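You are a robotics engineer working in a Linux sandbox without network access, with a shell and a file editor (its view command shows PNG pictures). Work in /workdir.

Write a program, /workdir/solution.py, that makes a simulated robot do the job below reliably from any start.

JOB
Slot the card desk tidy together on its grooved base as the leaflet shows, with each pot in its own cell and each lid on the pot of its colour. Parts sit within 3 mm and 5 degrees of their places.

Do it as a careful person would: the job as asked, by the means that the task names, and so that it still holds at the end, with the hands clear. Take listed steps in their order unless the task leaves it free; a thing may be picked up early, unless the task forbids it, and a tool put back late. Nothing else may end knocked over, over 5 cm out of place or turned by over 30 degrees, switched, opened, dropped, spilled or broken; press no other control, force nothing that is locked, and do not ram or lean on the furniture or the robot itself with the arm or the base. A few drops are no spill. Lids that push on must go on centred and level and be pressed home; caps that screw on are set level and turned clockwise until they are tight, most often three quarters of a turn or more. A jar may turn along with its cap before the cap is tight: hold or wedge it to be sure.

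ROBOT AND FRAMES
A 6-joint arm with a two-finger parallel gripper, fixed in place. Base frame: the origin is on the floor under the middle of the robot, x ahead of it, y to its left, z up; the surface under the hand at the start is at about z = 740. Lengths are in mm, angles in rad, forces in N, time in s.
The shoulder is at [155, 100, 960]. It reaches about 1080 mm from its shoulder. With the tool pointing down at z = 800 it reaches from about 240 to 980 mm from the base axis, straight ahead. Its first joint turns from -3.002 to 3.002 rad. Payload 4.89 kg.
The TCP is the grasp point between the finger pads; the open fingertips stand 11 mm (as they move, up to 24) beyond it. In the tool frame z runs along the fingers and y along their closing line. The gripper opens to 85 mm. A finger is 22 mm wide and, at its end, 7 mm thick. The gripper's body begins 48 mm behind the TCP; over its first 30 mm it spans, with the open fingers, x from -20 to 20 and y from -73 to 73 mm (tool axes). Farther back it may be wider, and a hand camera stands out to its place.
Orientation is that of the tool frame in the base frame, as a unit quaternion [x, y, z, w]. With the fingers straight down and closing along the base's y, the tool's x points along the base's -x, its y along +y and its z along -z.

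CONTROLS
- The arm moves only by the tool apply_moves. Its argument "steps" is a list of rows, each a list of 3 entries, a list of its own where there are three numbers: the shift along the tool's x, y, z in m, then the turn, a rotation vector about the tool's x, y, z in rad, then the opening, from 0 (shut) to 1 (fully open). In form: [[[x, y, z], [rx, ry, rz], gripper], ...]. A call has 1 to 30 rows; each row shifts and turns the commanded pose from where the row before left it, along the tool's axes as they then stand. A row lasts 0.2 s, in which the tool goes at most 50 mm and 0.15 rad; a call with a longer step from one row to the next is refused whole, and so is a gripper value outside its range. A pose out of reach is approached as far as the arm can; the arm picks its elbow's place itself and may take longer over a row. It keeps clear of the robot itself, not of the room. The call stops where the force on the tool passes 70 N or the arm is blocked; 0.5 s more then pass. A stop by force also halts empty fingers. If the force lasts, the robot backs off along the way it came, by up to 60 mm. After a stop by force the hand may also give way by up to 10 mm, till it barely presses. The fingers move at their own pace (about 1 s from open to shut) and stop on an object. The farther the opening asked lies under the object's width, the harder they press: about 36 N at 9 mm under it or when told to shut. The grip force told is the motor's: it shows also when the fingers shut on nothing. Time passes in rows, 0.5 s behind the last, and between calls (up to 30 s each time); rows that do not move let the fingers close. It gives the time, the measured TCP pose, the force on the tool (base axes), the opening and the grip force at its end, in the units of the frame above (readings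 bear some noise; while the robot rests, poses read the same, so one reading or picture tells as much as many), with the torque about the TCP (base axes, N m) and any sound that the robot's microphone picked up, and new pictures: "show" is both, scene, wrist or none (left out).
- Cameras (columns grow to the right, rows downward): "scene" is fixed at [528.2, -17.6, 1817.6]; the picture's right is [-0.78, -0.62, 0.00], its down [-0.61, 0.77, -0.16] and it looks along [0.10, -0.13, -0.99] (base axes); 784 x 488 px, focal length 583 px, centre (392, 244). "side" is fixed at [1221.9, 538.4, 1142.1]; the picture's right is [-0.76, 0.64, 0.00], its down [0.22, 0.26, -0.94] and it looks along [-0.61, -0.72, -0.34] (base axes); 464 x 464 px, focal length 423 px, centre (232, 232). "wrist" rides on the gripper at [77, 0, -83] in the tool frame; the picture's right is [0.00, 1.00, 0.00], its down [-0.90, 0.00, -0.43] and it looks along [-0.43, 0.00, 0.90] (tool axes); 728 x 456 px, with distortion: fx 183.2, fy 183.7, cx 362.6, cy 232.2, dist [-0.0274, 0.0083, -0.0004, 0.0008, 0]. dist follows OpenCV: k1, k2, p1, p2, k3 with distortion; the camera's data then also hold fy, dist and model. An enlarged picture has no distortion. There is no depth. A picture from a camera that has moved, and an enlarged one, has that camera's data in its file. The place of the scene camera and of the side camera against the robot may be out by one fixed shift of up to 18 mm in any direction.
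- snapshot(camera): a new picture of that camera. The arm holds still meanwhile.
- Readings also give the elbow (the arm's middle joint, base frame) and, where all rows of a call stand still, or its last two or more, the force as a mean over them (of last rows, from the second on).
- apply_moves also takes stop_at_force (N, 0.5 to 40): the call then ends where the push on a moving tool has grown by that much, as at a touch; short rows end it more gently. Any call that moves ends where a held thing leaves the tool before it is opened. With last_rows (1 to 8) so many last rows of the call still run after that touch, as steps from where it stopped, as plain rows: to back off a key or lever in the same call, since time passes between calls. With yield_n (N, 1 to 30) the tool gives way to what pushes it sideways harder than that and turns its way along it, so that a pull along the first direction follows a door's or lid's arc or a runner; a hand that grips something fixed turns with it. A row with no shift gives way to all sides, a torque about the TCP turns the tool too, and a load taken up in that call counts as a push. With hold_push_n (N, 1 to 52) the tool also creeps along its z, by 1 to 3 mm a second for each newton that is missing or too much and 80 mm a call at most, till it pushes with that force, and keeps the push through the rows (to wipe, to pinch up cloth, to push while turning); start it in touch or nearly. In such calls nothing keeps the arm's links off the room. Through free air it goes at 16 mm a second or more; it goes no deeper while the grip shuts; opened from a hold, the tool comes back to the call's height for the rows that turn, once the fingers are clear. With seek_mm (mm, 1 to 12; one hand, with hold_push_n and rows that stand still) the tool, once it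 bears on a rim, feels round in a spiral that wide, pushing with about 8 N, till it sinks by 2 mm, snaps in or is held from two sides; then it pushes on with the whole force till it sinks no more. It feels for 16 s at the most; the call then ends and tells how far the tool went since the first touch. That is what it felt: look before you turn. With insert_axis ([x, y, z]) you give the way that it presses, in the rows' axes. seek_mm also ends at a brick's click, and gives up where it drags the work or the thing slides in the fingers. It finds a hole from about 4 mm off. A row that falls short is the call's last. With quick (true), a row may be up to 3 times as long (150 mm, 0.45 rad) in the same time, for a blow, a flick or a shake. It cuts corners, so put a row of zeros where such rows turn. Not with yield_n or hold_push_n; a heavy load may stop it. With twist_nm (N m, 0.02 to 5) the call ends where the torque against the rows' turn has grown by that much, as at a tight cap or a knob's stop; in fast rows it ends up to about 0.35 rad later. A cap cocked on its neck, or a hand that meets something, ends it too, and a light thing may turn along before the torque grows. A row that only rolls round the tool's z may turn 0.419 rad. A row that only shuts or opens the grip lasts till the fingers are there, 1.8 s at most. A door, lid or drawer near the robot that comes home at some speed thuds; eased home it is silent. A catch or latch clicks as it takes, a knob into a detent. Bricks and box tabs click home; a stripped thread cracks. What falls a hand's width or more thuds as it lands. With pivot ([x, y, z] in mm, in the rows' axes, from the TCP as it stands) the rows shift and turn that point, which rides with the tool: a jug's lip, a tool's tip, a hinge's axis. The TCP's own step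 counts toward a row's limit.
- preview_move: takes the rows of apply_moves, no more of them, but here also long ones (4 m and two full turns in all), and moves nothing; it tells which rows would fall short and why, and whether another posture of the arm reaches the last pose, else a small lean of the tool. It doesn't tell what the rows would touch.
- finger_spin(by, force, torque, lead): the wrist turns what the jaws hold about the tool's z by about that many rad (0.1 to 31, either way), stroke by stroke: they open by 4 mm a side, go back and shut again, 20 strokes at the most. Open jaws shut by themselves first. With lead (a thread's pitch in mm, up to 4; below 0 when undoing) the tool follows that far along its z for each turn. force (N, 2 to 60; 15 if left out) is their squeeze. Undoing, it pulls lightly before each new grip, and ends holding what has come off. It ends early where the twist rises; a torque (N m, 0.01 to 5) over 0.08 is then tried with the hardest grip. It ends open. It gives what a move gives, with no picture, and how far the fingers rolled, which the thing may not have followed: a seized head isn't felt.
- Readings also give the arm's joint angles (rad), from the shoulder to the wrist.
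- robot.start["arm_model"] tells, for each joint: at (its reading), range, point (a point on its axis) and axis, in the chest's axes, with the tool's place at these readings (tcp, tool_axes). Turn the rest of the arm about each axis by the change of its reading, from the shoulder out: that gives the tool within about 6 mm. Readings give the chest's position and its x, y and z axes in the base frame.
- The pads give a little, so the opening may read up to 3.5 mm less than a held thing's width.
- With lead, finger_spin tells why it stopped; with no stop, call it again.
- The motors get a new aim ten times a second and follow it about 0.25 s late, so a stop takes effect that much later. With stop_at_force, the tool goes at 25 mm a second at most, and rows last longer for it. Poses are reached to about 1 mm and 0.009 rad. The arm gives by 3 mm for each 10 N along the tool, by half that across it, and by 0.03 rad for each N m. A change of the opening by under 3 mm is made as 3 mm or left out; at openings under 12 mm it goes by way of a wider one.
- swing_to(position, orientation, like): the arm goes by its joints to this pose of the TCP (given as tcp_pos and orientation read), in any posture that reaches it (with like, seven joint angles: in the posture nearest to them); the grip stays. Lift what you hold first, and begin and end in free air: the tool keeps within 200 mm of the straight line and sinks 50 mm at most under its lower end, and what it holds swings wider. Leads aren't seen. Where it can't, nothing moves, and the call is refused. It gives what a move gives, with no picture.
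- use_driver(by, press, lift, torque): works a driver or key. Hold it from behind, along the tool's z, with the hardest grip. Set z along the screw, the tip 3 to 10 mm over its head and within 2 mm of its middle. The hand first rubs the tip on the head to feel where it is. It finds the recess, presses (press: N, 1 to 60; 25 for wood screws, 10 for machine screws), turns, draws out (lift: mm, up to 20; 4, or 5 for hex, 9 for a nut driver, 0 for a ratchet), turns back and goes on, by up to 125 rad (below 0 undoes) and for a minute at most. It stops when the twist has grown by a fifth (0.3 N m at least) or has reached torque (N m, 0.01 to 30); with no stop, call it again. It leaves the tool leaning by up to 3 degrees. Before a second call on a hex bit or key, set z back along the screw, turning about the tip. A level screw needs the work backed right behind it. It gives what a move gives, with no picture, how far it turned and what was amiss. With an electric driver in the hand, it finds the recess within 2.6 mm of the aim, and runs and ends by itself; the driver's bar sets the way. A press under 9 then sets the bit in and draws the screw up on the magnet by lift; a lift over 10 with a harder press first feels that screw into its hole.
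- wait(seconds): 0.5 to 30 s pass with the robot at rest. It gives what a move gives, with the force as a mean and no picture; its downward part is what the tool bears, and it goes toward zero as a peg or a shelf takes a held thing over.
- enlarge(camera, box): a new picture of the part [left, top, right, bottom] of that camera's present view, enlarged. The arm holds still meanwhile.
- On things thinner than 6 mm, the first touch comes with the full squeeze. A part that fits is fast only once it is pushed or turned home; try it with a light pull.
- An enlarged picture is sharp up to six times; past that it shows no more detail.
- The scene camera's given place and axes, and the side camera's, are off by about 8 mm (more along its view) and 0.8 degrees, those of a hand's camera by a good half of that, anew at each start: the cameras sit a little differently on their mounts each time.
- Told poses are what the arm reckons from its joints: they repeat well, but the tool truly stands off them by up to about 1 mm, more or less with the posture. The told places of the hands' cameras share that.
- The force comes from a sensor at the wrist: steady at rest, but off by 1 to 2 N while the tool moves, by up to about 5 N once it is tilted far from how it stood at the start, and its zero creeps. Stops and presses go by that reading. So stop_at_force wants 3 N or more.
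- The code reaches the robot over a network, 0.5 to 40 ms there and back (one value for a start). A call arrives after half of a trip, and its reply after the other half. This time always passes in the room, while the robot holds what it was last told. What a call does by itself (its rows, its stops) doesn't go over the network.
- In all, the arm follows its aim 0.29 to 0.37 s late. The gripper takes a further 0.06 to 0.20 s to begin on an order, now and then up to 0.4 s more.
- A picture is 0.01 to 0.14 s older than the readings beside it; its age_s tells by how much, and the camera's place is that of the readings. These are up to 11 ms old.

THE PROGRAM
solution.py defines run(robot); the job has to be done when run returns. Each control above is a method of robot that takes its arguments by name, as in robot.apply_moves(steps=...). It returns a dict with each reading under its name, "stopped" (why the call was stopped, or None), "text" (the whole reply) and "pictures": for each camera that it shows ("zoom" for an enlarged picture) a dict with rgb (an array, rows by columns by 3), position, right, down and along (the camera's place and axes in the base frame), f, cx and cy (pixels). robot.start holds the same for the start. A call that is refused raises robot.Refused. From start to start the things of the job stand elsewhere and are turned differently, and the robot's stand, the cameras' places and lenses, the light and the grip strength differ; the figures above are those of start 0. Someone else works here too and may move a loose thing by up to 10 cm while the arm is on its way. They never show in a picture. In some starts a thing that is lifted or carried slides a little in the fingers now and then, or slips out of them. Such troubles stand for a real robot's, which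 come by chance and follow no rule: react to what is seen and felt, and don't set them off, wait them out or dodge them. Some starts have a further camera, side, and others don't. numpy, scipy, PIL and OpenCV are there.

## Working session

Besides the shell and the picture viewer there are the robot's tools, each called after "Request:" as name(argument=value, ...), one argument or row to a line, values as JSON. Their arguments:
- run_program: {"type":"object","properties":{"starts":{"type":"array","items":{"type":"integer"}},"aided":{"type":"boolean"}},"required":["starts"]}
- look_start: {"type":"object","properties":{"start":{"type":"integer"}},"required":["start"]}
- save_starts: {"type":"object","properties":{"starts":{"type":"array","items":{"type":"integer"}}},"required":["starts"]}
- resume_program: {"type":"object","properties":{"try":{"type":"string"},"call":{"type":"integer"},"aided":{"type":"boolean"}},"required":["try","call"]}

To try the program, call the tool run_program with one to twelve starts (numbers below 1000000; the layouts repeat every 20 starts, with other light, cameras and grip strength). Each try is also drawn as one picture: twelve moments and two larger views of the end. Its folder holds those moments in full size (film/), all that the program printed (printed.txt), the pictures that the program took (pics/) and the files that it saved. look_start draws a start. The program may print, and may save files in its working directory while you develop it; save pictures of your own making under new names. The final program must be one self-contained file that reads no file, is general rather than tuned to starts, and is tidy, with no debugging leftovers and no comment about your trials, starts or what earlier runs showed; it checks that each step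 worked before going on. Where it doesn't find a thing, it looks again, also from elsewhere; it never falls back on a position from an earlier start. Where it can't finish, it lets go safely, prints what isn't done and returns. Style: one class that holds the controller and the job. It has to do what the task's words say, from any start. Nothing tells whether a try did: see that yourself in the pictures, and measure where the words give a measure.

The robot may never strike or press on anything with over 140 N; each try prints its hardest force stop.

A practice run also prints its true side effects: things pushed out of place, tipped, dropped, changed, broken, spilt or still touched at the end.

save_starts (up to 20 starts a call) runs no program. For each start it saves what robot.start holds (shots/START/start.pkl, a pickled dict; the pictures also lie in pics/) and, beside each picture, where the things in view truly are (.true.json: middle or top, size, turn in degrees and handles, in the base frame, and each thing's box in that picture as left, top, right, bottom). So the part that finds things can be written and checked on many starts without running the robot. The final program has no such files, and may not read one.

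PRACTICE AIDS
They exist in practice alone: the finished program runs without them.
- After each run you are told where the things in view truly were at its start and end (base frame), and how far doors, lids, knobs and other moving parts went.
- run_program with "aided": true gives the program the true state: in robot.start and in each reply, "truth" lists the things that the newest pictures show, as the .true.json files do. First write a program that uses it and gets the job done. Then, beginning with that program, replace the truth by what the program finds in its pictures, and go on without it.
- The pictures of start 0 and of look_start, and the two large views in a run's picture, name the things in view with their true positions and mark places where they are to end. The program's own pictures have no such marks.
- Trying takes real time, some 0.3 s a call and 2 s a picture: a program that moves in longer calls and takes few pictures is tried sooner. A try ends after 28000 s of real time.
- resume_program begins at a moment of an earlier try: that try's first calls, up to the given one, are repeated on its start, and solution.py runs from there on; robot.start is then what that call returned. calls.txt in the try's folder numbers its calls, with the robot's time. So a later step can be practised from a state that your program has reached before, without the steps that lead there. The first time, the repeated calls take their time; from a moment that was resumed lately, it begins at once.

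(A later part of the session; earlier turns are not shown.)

View /workdir/pics/m0.png

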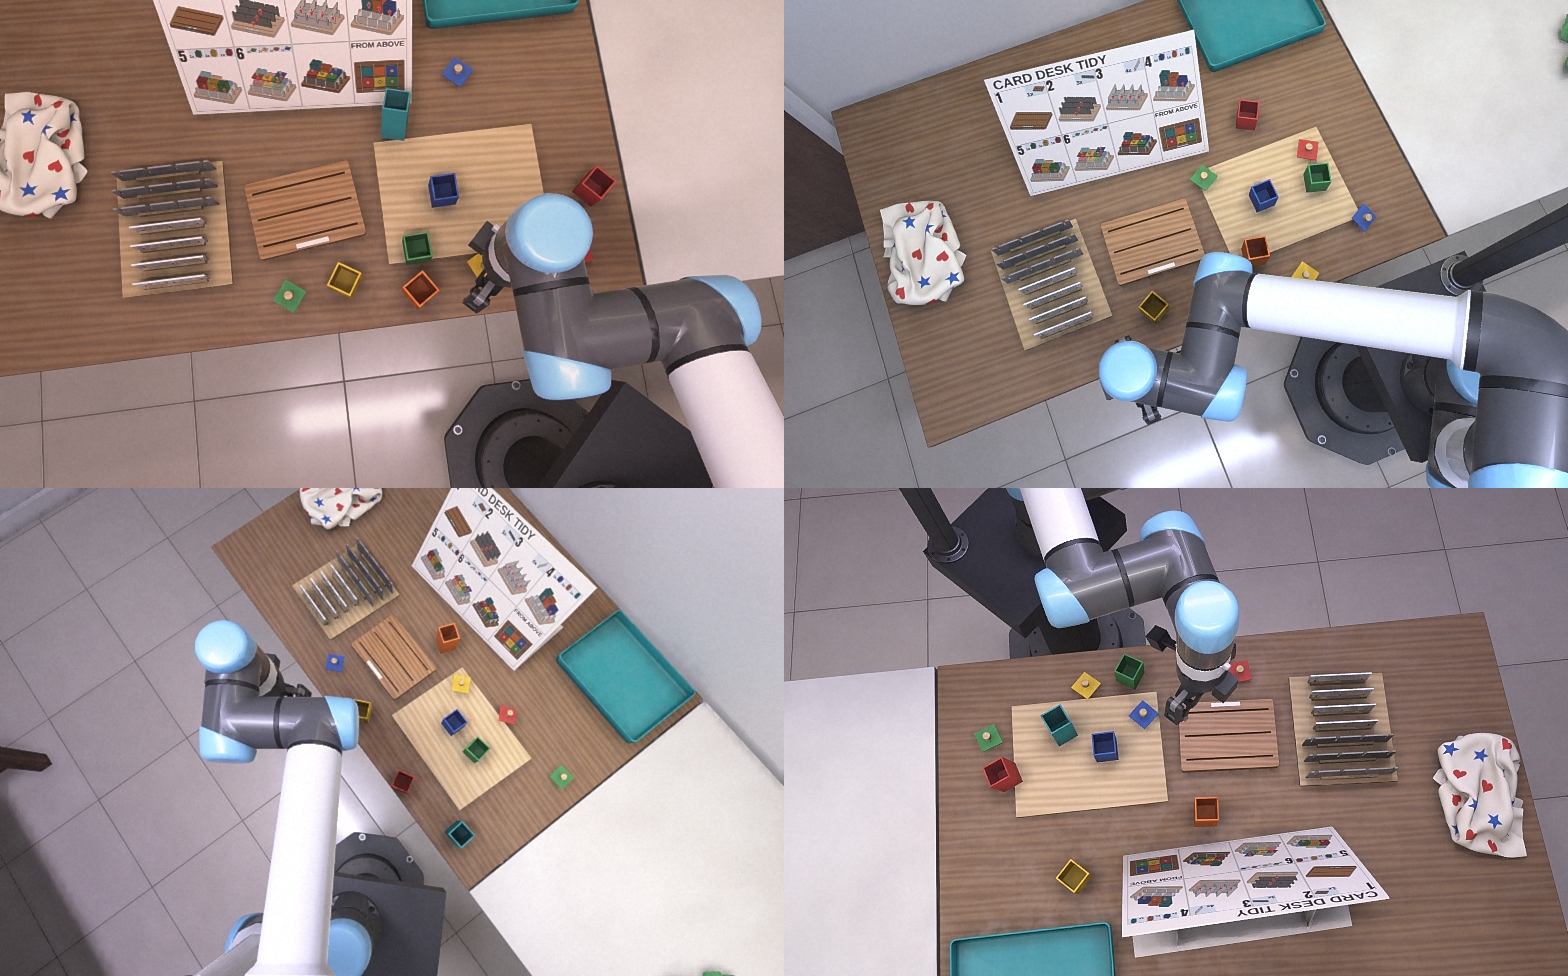

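View /workdir/pics/m4.png

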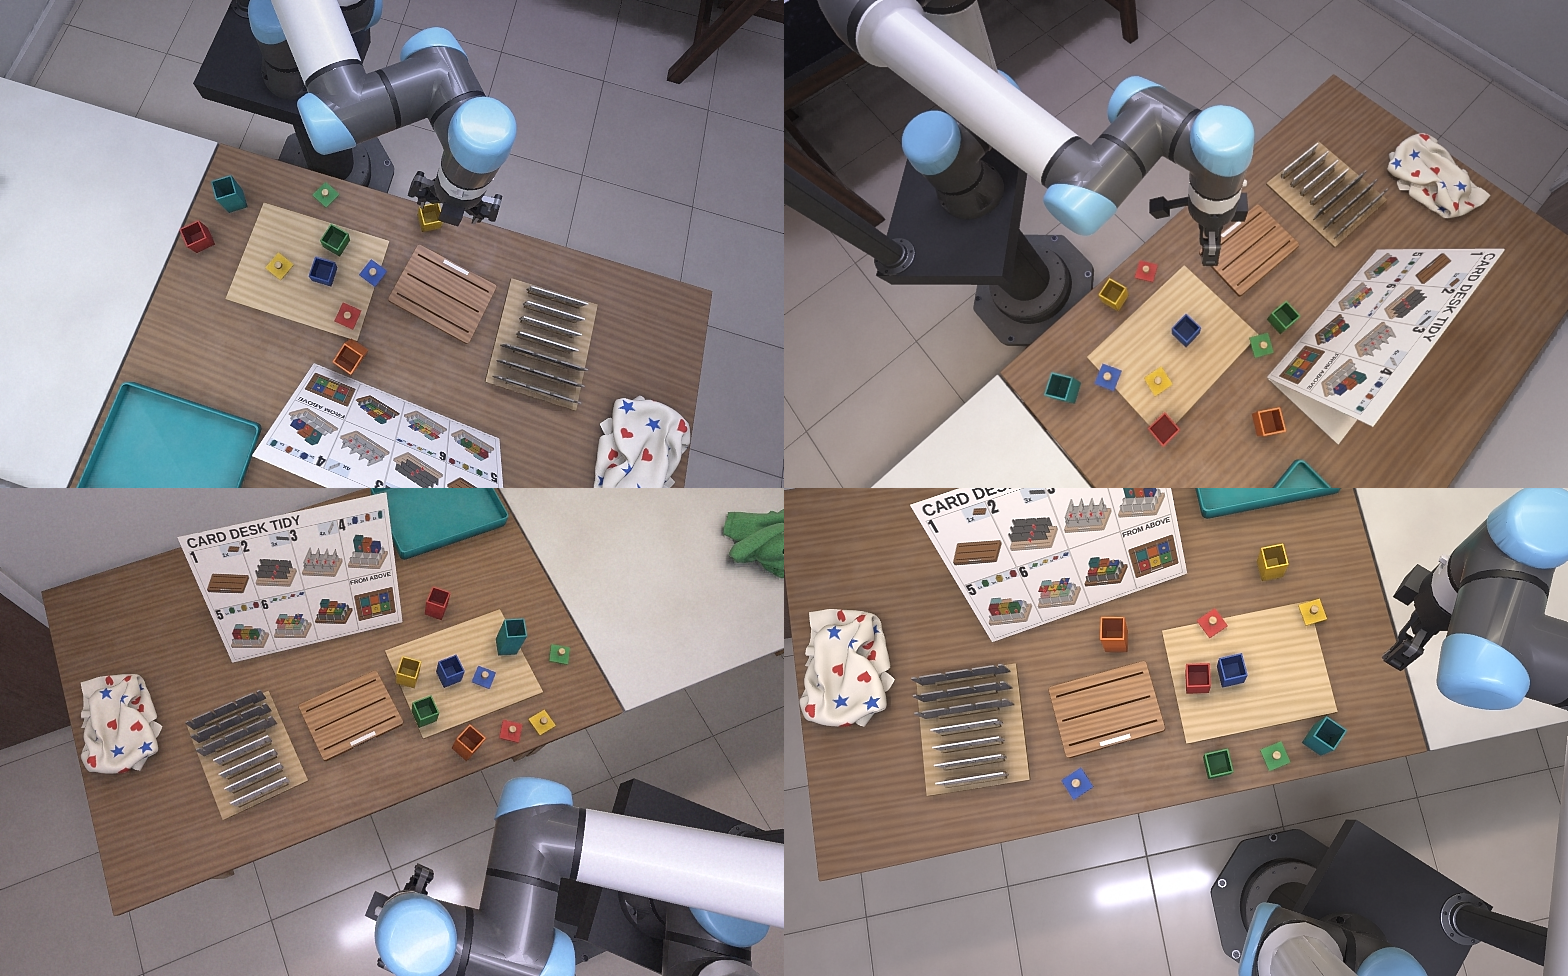

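View /workdir/pics/m8.png

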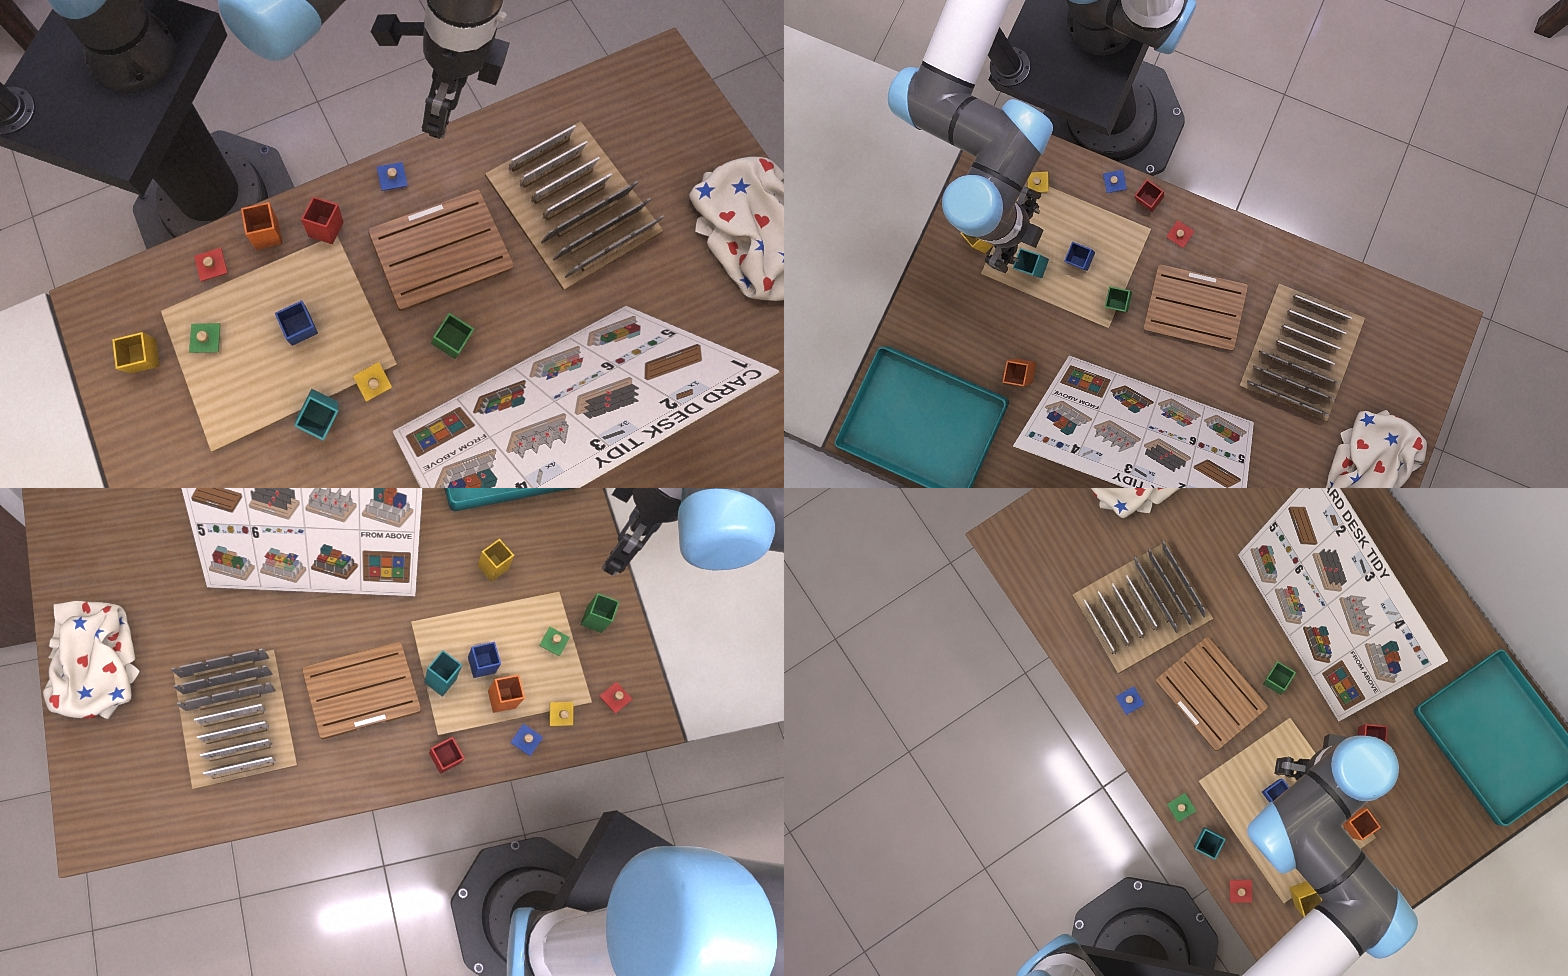

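View /workdir/pics/m12.png

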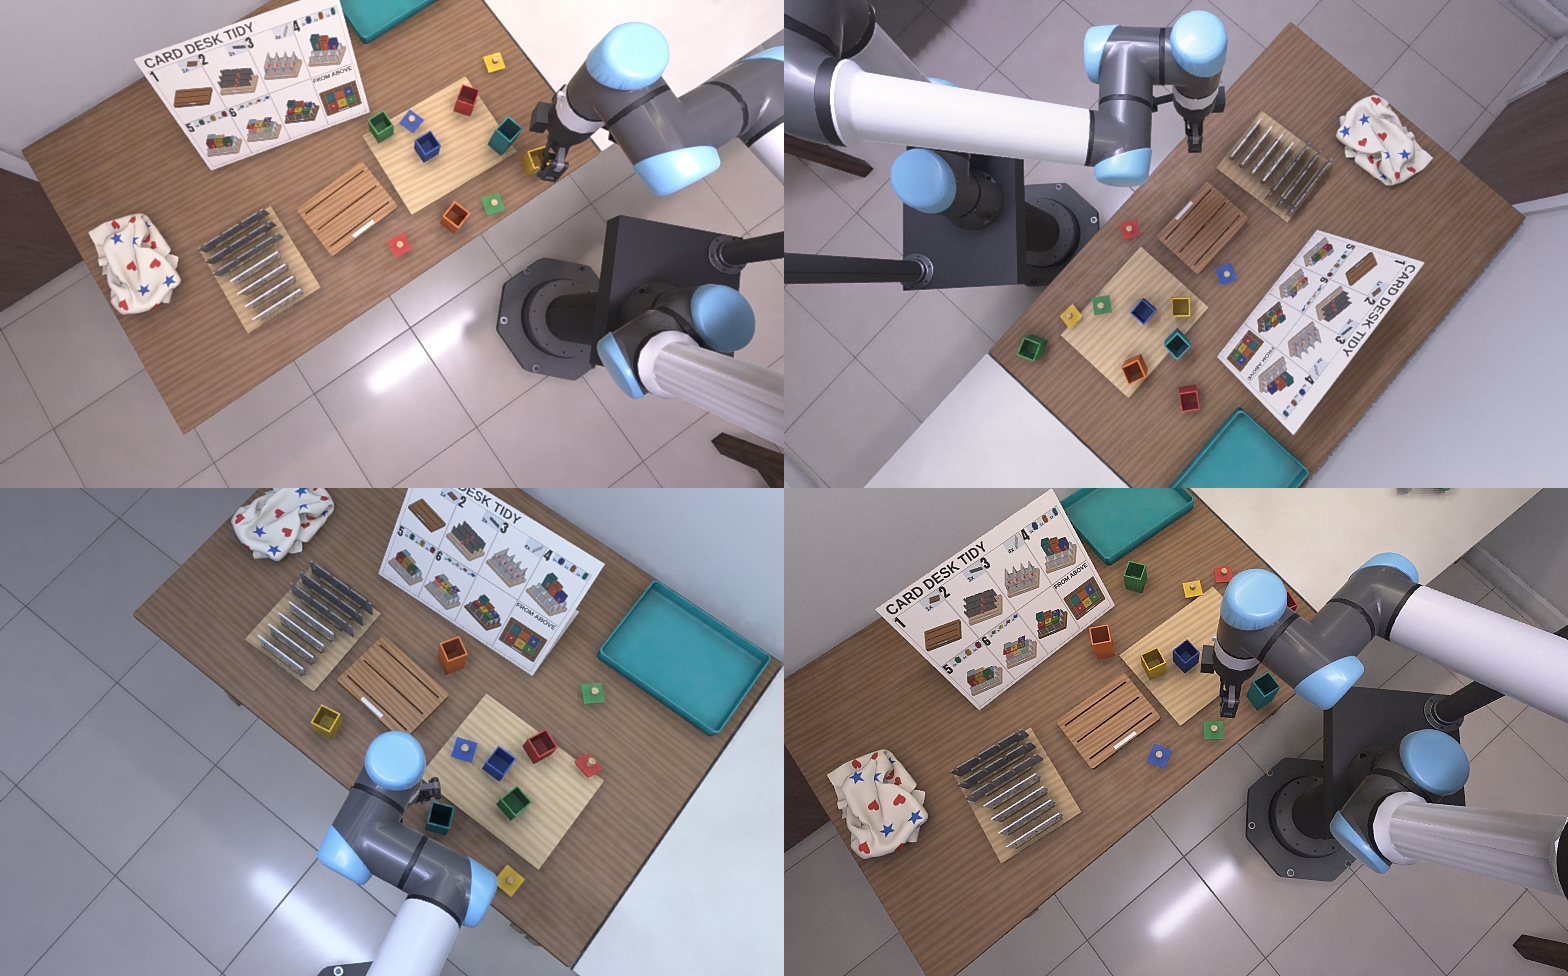

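View /workdir/pics/m16.png

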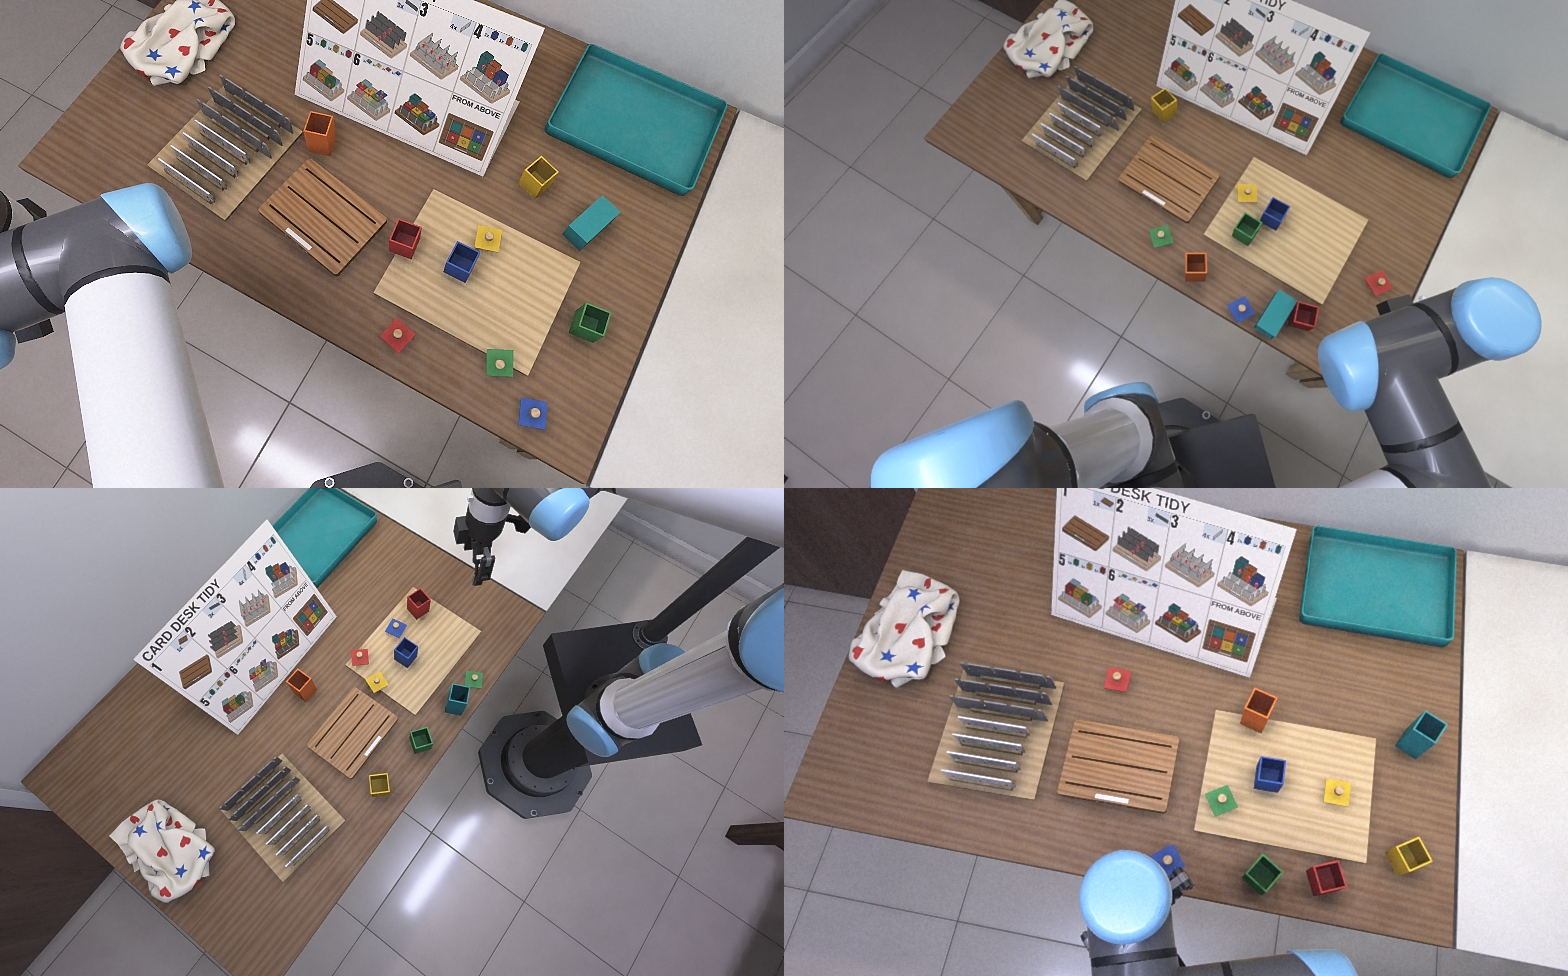

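```bash
cd /workdir; python3 - <<'E'
import json,pickle,numpy as np
for s in range(20):
    d=pickle.load(open(f'shots/{s}/start.pkl','rb'))
    T={}
    for c in ['scene','wrist','side']:
        for t in json.load(open(f'shots/{s}/pics/000_{c}.true.json'))['things']:
            T[(t['name'],tuple(t['centre']))]=t
    W=[t for t in T.values() if 'wall' in t['name']]
    o=np.mean([w['centre'] for w in W],0)[:2]; a=np.radians(W[0]['yaw'])
    R=np.array([[np.cos(a),np.sin(a)],[-np.sin(a),np.cos(a)]])
    print('==',s,len(W),'rack',o.round(),W[0]['yaw'],'r',np.hypot(*o).round(),'maxr',max(np.hypot(*w['centre'][:2]) for w in W).round(),'robot',(R@-o).round(), 'n',len(T))
    print('   ',' | '.join(f"{t['name'].replace(' card','').replace('grooved ','')} {(R@(np.array(t['centre'][:2])-o)).round().astype(int).tolist()} z{t['centre'][2]:.0f} y{(t['yaw']-W[0]['yaw']+180)%360-180:.0f} t{t['tilt']}" for k,t in sorted(T.items()) if 'wall' not in t['name'] and ('base' in t['name'] or t['tilt'] or 'green' in t['name'])))
E
```

```text
== 0 7 rack [965.  56.] -135.0 r 967.0 maxr 1037.0 robot [ 722. -643.] n 16
    base [245, 4] z749 y7 t0 | teal pot [433, 151] z790 y74 t13 | yellow lid [559, -142] z757 y118 t16
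== 1 7 rack [ 722. -493.] 180.0 r 874.0 maxr 936.0 robot [ 722. -493.] n 16
    blue lid [696, -126] z759 y-62 t26 | base [240, 2] z749 y-4 t0
== 2 7 rack [926. 155.] -137.0 r 939.0 maxr 999.0 robot [ 783. -518.] n 16
    base [243, -4] z749 y2 t0 | red lid [552, 151] z758 y43 t13
== 3 7 rack [818.  45.] -138.0 r 819.0 maxr 887.0 robot [ 638. -514.] n 16
    base [239, 4] z749 y0 t0 | red pot [696, 67] z775 y-68 t14 | yellow lid [530, -123] z754 y50 t3
== 4 7 rack [493. 722.] -90.0 r 874.0 maxr 936.0 robot [ 722. -493.] n 16
    base [239, -38] z749 y-11 t0 | orange pot [388, 151] z783 y164 t12
== 5 7 rack [940.  32.] -139.0 r 940.0 maxr 1007.0 robot [ 730. -592.] n 16
    base [264, -16] z749 y-1 t0
== 6 7 rack [960.  52.] -131.0 r 961.0 maxr 1037.0 robot [ 669. -690.] n 16
    base [247, -21] z749 y1 t0
== 7 7 rack [871.  34.] -138.0 r 872.0 maxr 941.0 robot [ 670. -558.] n 16
    base [267, -4] z749 y7 t0
== 8 7 rack [854.  20.] -130.0 r 854.0 maxr 933.0 robot [ 564. -642.] n 16
    base [238, -40] z749 y-9 t0 | red pot [382, -170] z774 y-51 t11 | teal pot [530, 94] z792 y-147 t13 | yellow lid [438, 93] z759 y178 t22
== 9 7 rack [ 739. -494.] -179.0 r 889.0 maxr 950.0 robot [ 730. -507.] n 16
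    base [248, -3] z749 y9 t0 | yellow pot [738, 29] z774 y155 t12
== 10 7 rack [849.  12.] -134.0 r 849.0 maxr 924.0 robot [ 599. -602.] n 16
    base [249, -3] z749 y3 t0 | yellow lid [612, -139] z759 y-11 t18
== 11 7 rack [885. 120.] -140.0 r 893.0 maxr 952.0 robot [ 755. -477.] n 16
    base [238, 34] z749 y11 t0 | yellow pot [698, -11] z775 y80 t17
== 12 7 rack [966.  62.] -136.0 r 968.0 maxr 1037.0 robot [ 738. -627.] n 16
    base [254, 9] z749 y5 t0
== 13 7 rack [831.  59.] -131.0 r 833.0 maxr 907.0 robot [ 590. -588.] n 16
    base [248, -50] z749 y-5 t0 | yellow lid [635, -178] z758 y-99 t19
== 14 7 rack [973. -11.] -134.0 r 973.0 maxr 1049.0 robot [ 668. -707.] n 16
    base [230, -7] z749 y-6 t0 | red lid [658, 109] z761 y162 t24
== 15 7 rack [854.  91.] -141.0 r 859.0 maxr 918.0 robot [ 721. -467.] n 16
    base [261, 31] z749 y5 t0 | yellow lid [624, 214] z754 y67 t3
== 16 7 rack [866.  30.] -142.0 r 867.0 maxr 930.0 robot [ 701. -510.] n 16
    base [245, -2] z749 y-4 t0 | teal pot [662, 275] z763 y77 t90
== 17 7 rack [916.   1.] -137.0 r 916.0 maxr 989.0 robot [ 670. -624.] n 16
    base [264, -4] z749 y0 t0 | teal pot [636, -155] z763 y179 t90
== 18 7 rack [906. 139.] -144.0 r 917.0 maxr 968.0 robot [ 815. -420.] n 16
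    base [265, 33] z749 y9 t0
== 19 7 rack [899.  -9.] -134.0 r 899.0 maxr 975.0 robot [ 618. -653.] n 16
    base [239, -29] z749 y0 t0
```

```bash
cd /workdir; cat > solution.py <<'E'
import numpy as np, cv2
def run(robot):
    r=robot.enlarge(camera='scene',box=[195,20,430,205])
    r=robot.enlarge(camera='scene',box=[320,25,430,115])
    r=robot.enlarge(camera='scene',box=[320,100,430,180])
    r=robot.enlarge(camera='scene',box=[200,50,330,130])
    r=robot.enlarge(camera='scene',box=[215,115,345,200])
    r=robot.enlarge(camera='scene',box=[200,200,440,360])
    print({k:v for k,v in r['pictures']['zoom'].items() if k!='rgb'})
    print(r['text'])
    r=robot.enlarge(camera='wrist',box=[300,170,420,250])
    print({k:v for k,v in r['pictures']['zoom'].items() if k!='rgb'},r['pictures']['zoom']['rgb'].shape)
E
```

```text
(no output)
```

Request:
run_program(
  starts=[1],
  aided=true,
)

```text
start 1: the program ran to its end; ended at 0 s after 7 calls; force stops 0; side effects: none; picture: runs/002_start1/film.png
truly, at the start (base frame, mm): grooved base middle [482.0, -495.0, 749.0], turned 176.0 degrees; long card wall middle [722.0, -527.0, 775.0], turned 180.0 degrees; long card wall middle [722.0, -561.0, 775.0], turned 180.0 degrees; long card wall middle [722.0, -595.0, 775.0], turned 180.0 degrees; short card wall middle [722.0, -391.0, 770.0], turned 180.0 degrees; short card wall middle [722.0, -425.0, 770.0], turned 180.0 degrees; short card wall middle [722.0, -459.0, 770.0], turned 180.0 degrees; short card wall middle [722.0, -493.0, 770.0], turned 180.0 degrees; teal card pot middle [392.0, -335.0, 786.0], turned -148.0 degrees; orange card pot middle [290.0, -381.0, 788.0], turned 78.0 degrees; blue card pot middle [220.0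, -493.0, 778.0], turned -179.0 degrees; blue card lid middle [26.0, -367.0, 759.0], turned 118.0 degrees; red card pot middle [172.0, -689.0, 769.0], turned 61.0 degrees; red card lid middle [75.0, -563.0, 762.0], turned -121.0 degrees; yellow card pot middle [534.0, -354.0, 769.0], turned 28.0 degrees; yellow card lid middle [202.0, -300.0, 753.0], turned 122.0 degrees
truly, at the end (base frame, mm): grooved base middle [482.0, -495.0, 749.0], turned 176.0 degrees; long card wall middle [722.0, -527.0, 775.0], turned 180.0 degrees; long card wall middle [722.0, -561.0, 775.0], turned 180.0 degrees; long card wall middle [722.0, -595.0, 775.0], turned 180.0 degrees; short card wall middle [722.0, -391.0, 770.0], turned 180.0 degrees; short card wall middle [722.0, -425.0, 770.0], turned 180.0 degrees; short card wall middle [722.0, -459.0, 770.0], turned 180.0 degrees; short card wall middle [722.0, -493.0, 770.0], turned 180.0 degrees; teal card pot middle [392.0, -335.0, 786.0], turned -148.0 degrees; orange card pot middle [290.0, -381.0, 788.0], turned 78.0 degrees; blue card pot middle [220.0, -493.0, 778.0], turned -179.0 degrees; blue card lid middle [26.0, -367.0, 759.0], turned 118.0 degrees; red card pot middle [172.0, -689.0, 769.0], turned 61.0 degrees; red card lid middle [75.0, -563.0, 762.0], turned -121.0 degrees; yellow card pot middle [534.0, -354.0, 769.0], turned 28.0 degrees; yellow card lid middle [202.0, -300.0, 753.0], turned 122.0 degrees
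{'position': array([ 560.9, -118.4, 2119.7]), 'right': array([-0.9296,  0.3687,  0.    ]), 'down': array([ 0.3562,  0.8981, -0.2578]), 'along': array([-0.095 , -0.2396, -0.9662]), 'f': 1946.2, 'cx': 611.6, 'cy': 134.2, 'age_s': 0.031}
3.05 times; it has an f, cx and cy of its own
{'position': array([ 530.5, -208.8, 1071.5]), 'right': array([-3.e-04,  1.e+00,  1.e-04]), 'down': array([9.023e-01, 2.000e-04, 4.311e-01]), 'along': array([ 4.311e-01,  2.000e-04, -9.023e-01]), 'f': 1035.5, 'cx': 379.1, 'cy': 352.6, 'age_s': 0.039} (453, 728, 3)
```

```bash
cd /workdir; ls -R runs; cat runs/002_start1/calls.txt; cat runs/002_start1/printed.txt; cat runs/002_start1/pics/*.json | head -c 3000
```

```text
runs:
002_start1

runs/002_start1:
calls.txt
film
film.png
pics
printed.txt
solution.py

runs/002_start1/film:
00_0s.png
01_0s.png
02_0s.png
03_0s.png
04_0s.png
05_0s.png
06_0s.png
07_0s.png
08_0s.png
09_0s.png
10_0s.png
11_0s.png

runs/002_start1/pics:
000_scene.json
000_scene.png
000_side.json
000_side.png
000_wrist.json
000_wrist.png
001_zoom.json
001_zoom.png
002_zoom.json
002_zoom.png
003_zoom.json
003_zoom.png
004_zoom.json
004_zoom.png
005_zoom.json
005_zoom.png
006_zoom.json
006_zoom.png
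007_zoom.json
007_zoom.png
1 0.0 s enlarge
2 0.1 s enlarge
3 0.1 s enlarge
4 0.1 s enlarge
5 0.2 s enlarge
6 0.2 s enlarge
7 0.2 s enlarge
{'position': array([ 560.9, -118.4, 2119.7]), 'right': array([-0.9296,  0.3687,  0.    ]), 'down': array([ 0.3562,  0.8981, -0.2578]), 'along': array([-0.095 , -0.2396, -0.9662]), 'f': 1946.2, 'cx': 611.6, 'cy': 134.2, 'age_s': 0.031}
3.05 times; it has an f, cx and cy of its own
{'position': array([ 530.5, -208.8, 1071.5]), 'right': array([-3.e-04,  1.e+00,  1.e-04]), 'down': array([9.023e-01, 2.000e-04, 4.311e-01]), 'along': array([ 4.311e-01,  2.000e-04, -9.023e-01]), 'f': 1035.5, 'cx': 379.1, 'cy': 352.6, 'age_s': 0.039} (453, 728, 3)
{"position": [560.9, -118.4, 2119.7], "right": [-0.9296, 0.3687, 0.0], "down": [0.3562, 0.8981, -0.2578], "along": [-0.095, -0.2396, -0.9662], "f": 638.1, "cx": 392.0, "cy": 244.0, "age_s": 0.032}{"position": [1164.0, -37.3, 1199.0], "right": [-0.4849, 0.8746, 0.0], "down": [0.34, 0.1885, -0.9213], "along": [-0.8058, -0.4467, -0.3888], "f": 420.8, "cx": 232.0, "cy": 232.0, "age_s": 0.023}{"position": [530.4, -208.9, 1071.7], "right": [-0.0003, 1.0, -0.0002], "down": [0.9023, 0.0003, 0.4312], "along": [0.4312, 0.0, -0.9023], "f": 183.2, "cx": 362.6, "cy": 232.2, "fy": 183.7, "dist": [-0.0274, 0.0083, -0.0004, 0.0008, 0], "model": "radial", "age_s": 0.043}{"position": [560.9, -118.4, 2119.7], "right": [-0.9296, 0.3687, 0.0], "down": [0.3562, 0.8981, -0.2578], "along": [-0.095, -0.2396, -0.9662], "f": 1683.2, "cx": 601.7, "cy": 590.9, "age_s": 0.038}{"position": [560.9, -118.4, 2119.7], "right": [-0.9296, 0.3687, 0.0], "down": [0.3562, 0.8981, -0.2578], "along": [-0.095, -0.2396, -0.9662], "f": 3460.0, "cx": 484.2, "cy": 1187.5, "age_s": 0.035}{"position": [560.9, -118.4, 2119.7], "right": [-0.9296, 0.3687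, 0.0], "down": [0.3562, 0.8981, -0.2578], "along": [-0.095, -0.2396, -0.9662], "f": 3892.5, "cx": 495.7, "cy": 878.4, "age_s": 0.031}{"position": [560.9, -118.4, 2119.7], "right": [-0.9296, 0.3687, 0.0], "down": [0.3562, 0.8981, -0.2578], "along": [-0.095, -0.2396, -0.9662], "f": 3848.3, "cx": 1157.9, "cy": 1172.7, "age_s": 0.038}{"position": [560.9, -118.4, 2119.7], "right": [-0.9296, 0.3687, 0.0], "down": [0.3562, 0.8981, -0.2578], "along": [-0.095, -0.2396, -0.9662], "f": 3663.5, "cx": 1035.0, "cy": 740.6, "age_s": 0.034}{"position": [560.9, -118.4, 2119.7], "right": [-0.9296, 0.3687, 0.0], "down": [0.3562, 0.8981, -0.2578], "along": [-0.095, -0.2396, -0.9662], "f": 1946.2, "cx": 611.6, "cy": 134.2, "age_s": 0.031}{"position": [530.5, -208.8, 1071.5], "right": [-0.0003, 1.0, 0.0001], "down": [0.9023, 0.0002, 0.4311], "along": [0.4311, 0.0002, -0.9023], "f": 1035.5, "cx": 379.1, "cy": 352.6, "age_s": 0.039}
```

View /workdir/runs/002_start1/film.png

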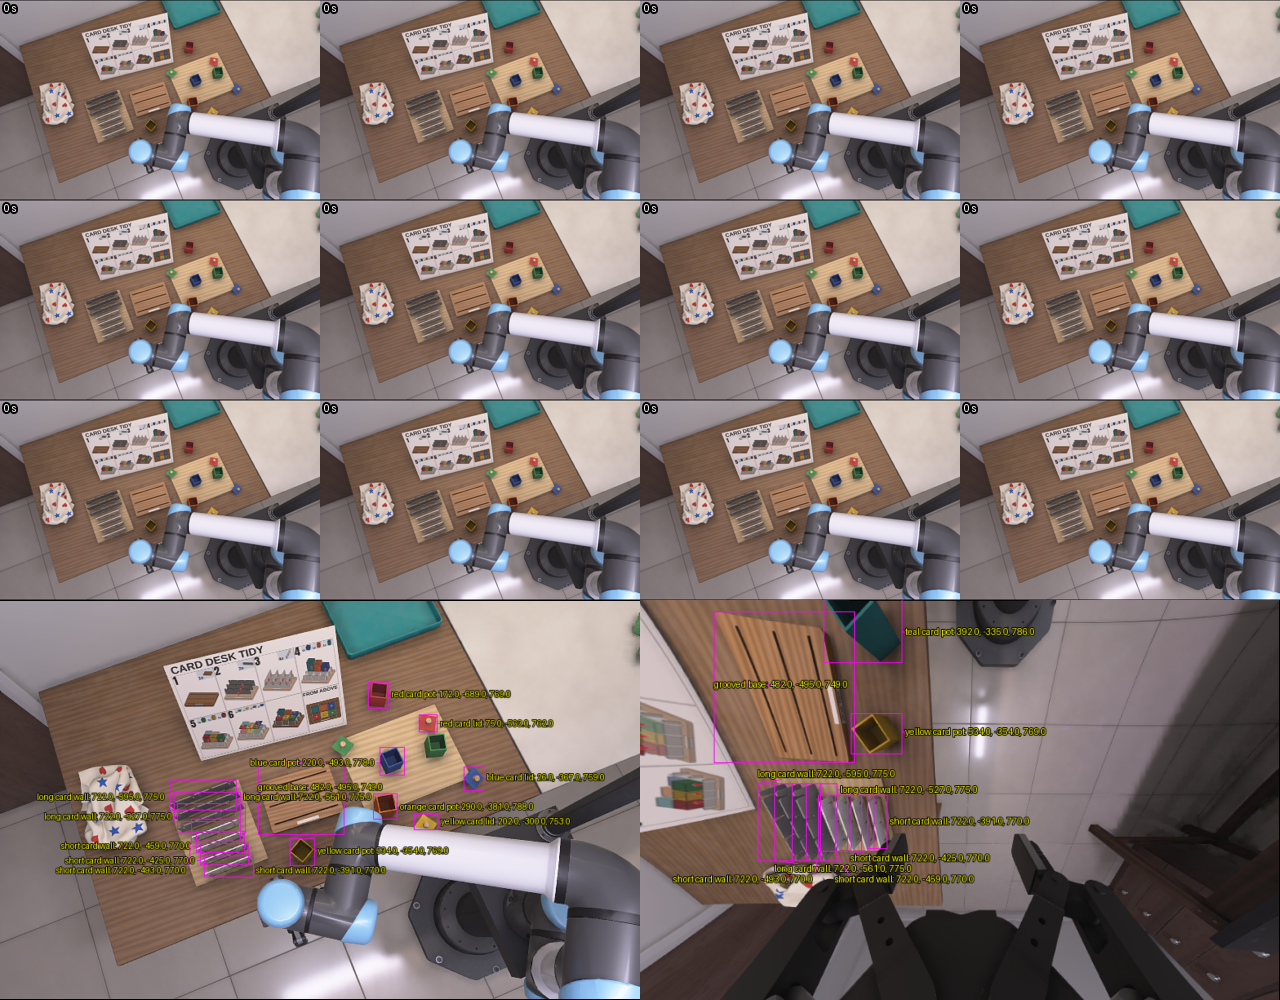

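```bash
cd /workdir; python3 -c "
import cv2,numpy as np
ims=[cv2.imread(f'runs/002_start1/pics/00{i}_zoom.png') for i in range(1,7)]
print([i.shape for i in ims])
def pad(i):
    o=np.zeros((490,784,3),np.uint8);o[:i.shape[0],:i.shape[1]]=i;return o
ims=[pad(i) for i in ims]
cv2.imwrite('pics/a.png',np.vstack([np.hstack(ims[k:k+2]) for k in (0,2,4)]))
"
```

```text
[(488, 784, 3), (488, 784, 3), (488, 784, 3), (488, 784, 3), (488, 784, 3), (488, 784, 3)]
```

View /workdir/pics/a.png

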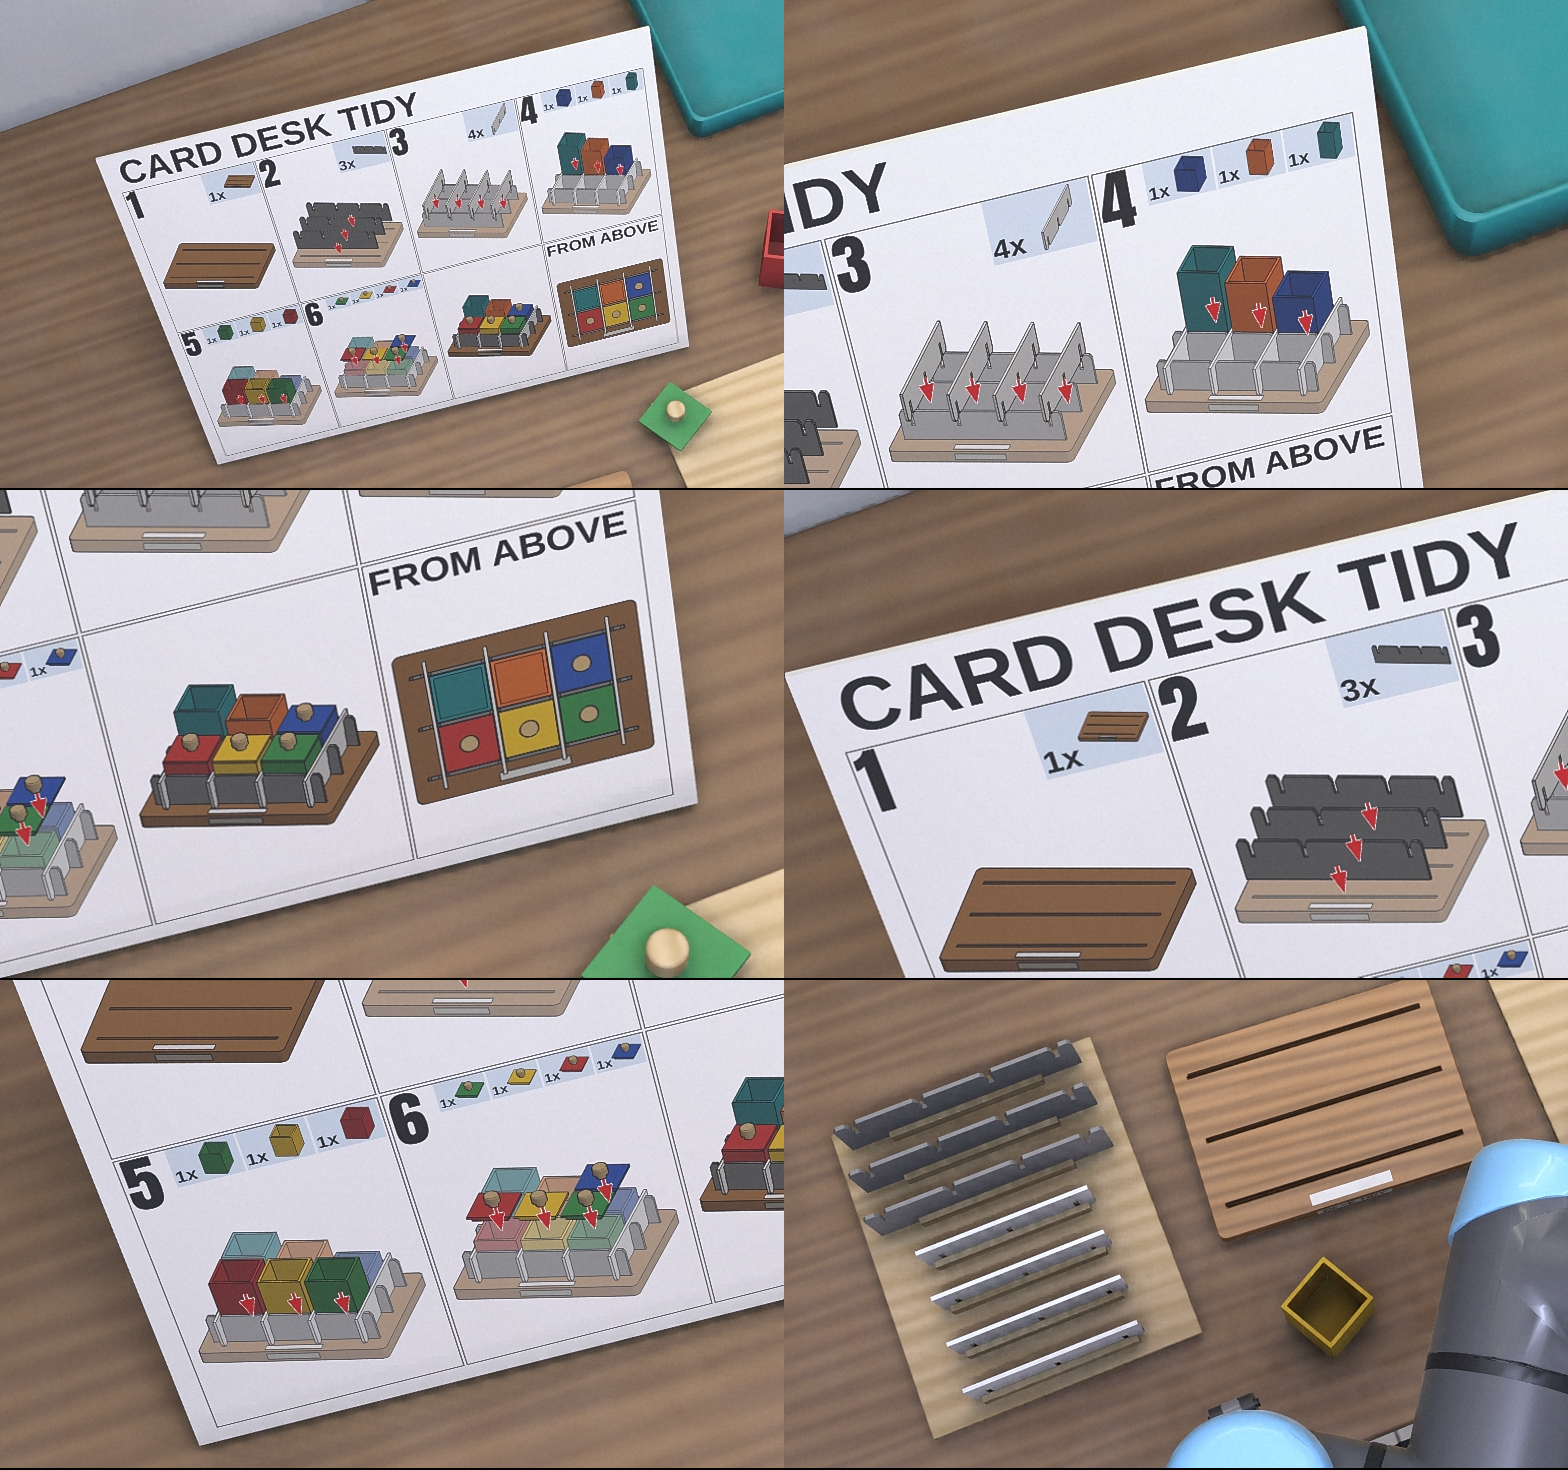

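```bash
mkdir -p /workdir/dev; cd /workdir; cat > dev/lib0.py <<'E'
import numpy as np, cv2, pickle
from scipy.spatial.transform import Rotation as Rot
np.set_printoptions(precision=2,suppress=True,linewidth=160)
def down(yaw,pitch=0.0,roll=0.0):
    # yaw: heading of tool x in base
    c,s=np.cos(yaw),np.sin(yaw)
    R=np.array([[c,s,0],[s,-c,0],[0,0,-1.0]])
    return R@Rot.from_rotvec([0,pitch,0]).as_matrix()@Rot.from_rotvec([roll,0,0]).as_matrix()
class A:
    def __init__(s,robot):
        s.robot=robot; s.g=1.0; s.take(robot.start); s.cp=s.p.copy(); s.cR=s.R.copy()
    def take(s,r):
        s.r=r
        if 'tcp_pos' in r:
            s.p=np.array(r['tcp_pos'],float); s.R=Rot.from_quat(r['orientation']).as_matrix()
        return r
    def rows(s,p,R,step=45,rstep=0.14,g=None):
        if g is not None: s.g=g
        rv=Rot.from_matrix(s.R.T@R).as_rotvec(); d=np.array(p)-s.p
        n=max(1,int(np.ceil(max(np.linalg.norm(d)/step,np.linalg.norm(rv)/rstep))))
        out=[];Rc=s.R.copy()
        for i in range(n):
            out.append([(Rc.T@d/n/1000).tolist(),(rv/n).tolist(),s.g]); Rc=Rc@Rot.from_rotvec(rv/n).as_matrix()
        return out
    def go(s,p,R,step=45,g=None,**k):
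        rows=s.rows(p,R,step,g=g)
        for i in range(0,len(rows),30): r=s.take(s.robot.apply_moves(steps=rows[i:i+30],**k))
        print('go',np.array(p),'err',s.p-p,np.degrees(Rot.from_matrix(s.R@R.T).as_rotvec()),r['stopped'],'F',r['force'],'gap',r['finger_gap'],r['grip_force'],'t',r['clock'])
        return r
    def cam(s):
        return s.p+s.R@[77,0,-83], s.R@np.array([[0,1,0],[-.9023,0,-.431],[-.431,0,.9023]]).T
    def zoom(s,X,half):
        c,Rc=s.cam(); q=Rc.T@(np.array(X)-c); u=362.6+183.2*q[0]/q[2]; v=232.2+183.2*q[1]/q[2]
        h=max(half*183/q[2],61)
        return s.robot.enlarge(camera='wrist',box=[int(max(0,u-h)),int(max(0,v-h*.626)),int(min(728,u+h)),int(min(456,v+h*.626))])
    def lookat(s,X,dist,yaw,pitch=0.0):
        R=down(yaw,pitch); ax=R@[-.431,0,.9023]
        s.go(np.array(X)-ax*dist-R@[77,0,-83],R)
E
cat dev/lib0.py > solution.py; cat >> solution.py <<'E'
def run(robot):
    a=A(robot)
    pi=np.pi
    a.go([600,-400,1000],down(pi))
    print(a.r['text'])
    a.go([600,-400,1000],down(pi))
    a.go([600,-400,1000],down(pi))
    a.go([600.3,-400,1000],down(pi))
    a.go([600.3,-400.5,1000],down(pi))
    for i in range(3):
        r=robot.apply_moves(steps=[[[0,0,0],[0,0,0],1]]);print(r['tcp_pos'],r['orientation'])
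    for i in range(5):
        r=robot.apply_moves(steps=[[[0.0002,0,0],[0,0,0],1]]);print(r['tcp_pos'],r['orientation'])
    for i in range(5):
        r=robot.apply_moves(steps=[[[-0.0002,0,0],[0,0,0],1]]);print(r['tcp_pos'],r['orientation'])
    B=[482,-495,758]
    a.lookat(B,240,pi/2); robot.snapshot(camera='wrist'); a.zoom(B,130); a.zoom([560,-495,758],40)
    a.lookat(B,240,pi/2,np.radians(25)); a.zoom(B,130);a.zoom([400,-540,758],40)
    a.go([600,-400,1000],down(pi/2))
    W=[722,-391,770]
    a.lookat(W,260,pi/2,np.radians(-35)); robot.snapshot(camera='wrist'); a.zoom(W,90); a.zoom([722,-527,785],110)
    a.go([722,-450,1000],down(pi/2))
    W=[722,-561,790]
    a.lookat(W,220,pi/2,np.radians(-15)); a.zoom(W,100);a.zoom([780,-540,790],30)
    a.go([722,-450,1000],down(pi))
    W=[722,-500,770]
    a.lookat(W,260,pi,np.radians(-20)); a.zoom(W,140);a.zoom([660,-510,770],40)
    a.go([600,-400,1000],down(pi))
    W=[534,-354,780]
    a.lookat(W,200,pi,0); a.zoom(W,40)
    a.go([400,-400,1000],down(pi))
    a.go([200,-400,1000],down(pi/2))
    W=[202,-300,750]
    a.lookat(W,200,pi/2,np.radians(-35)); a.zoom(W,40)
E
```

```text
(no output)
```

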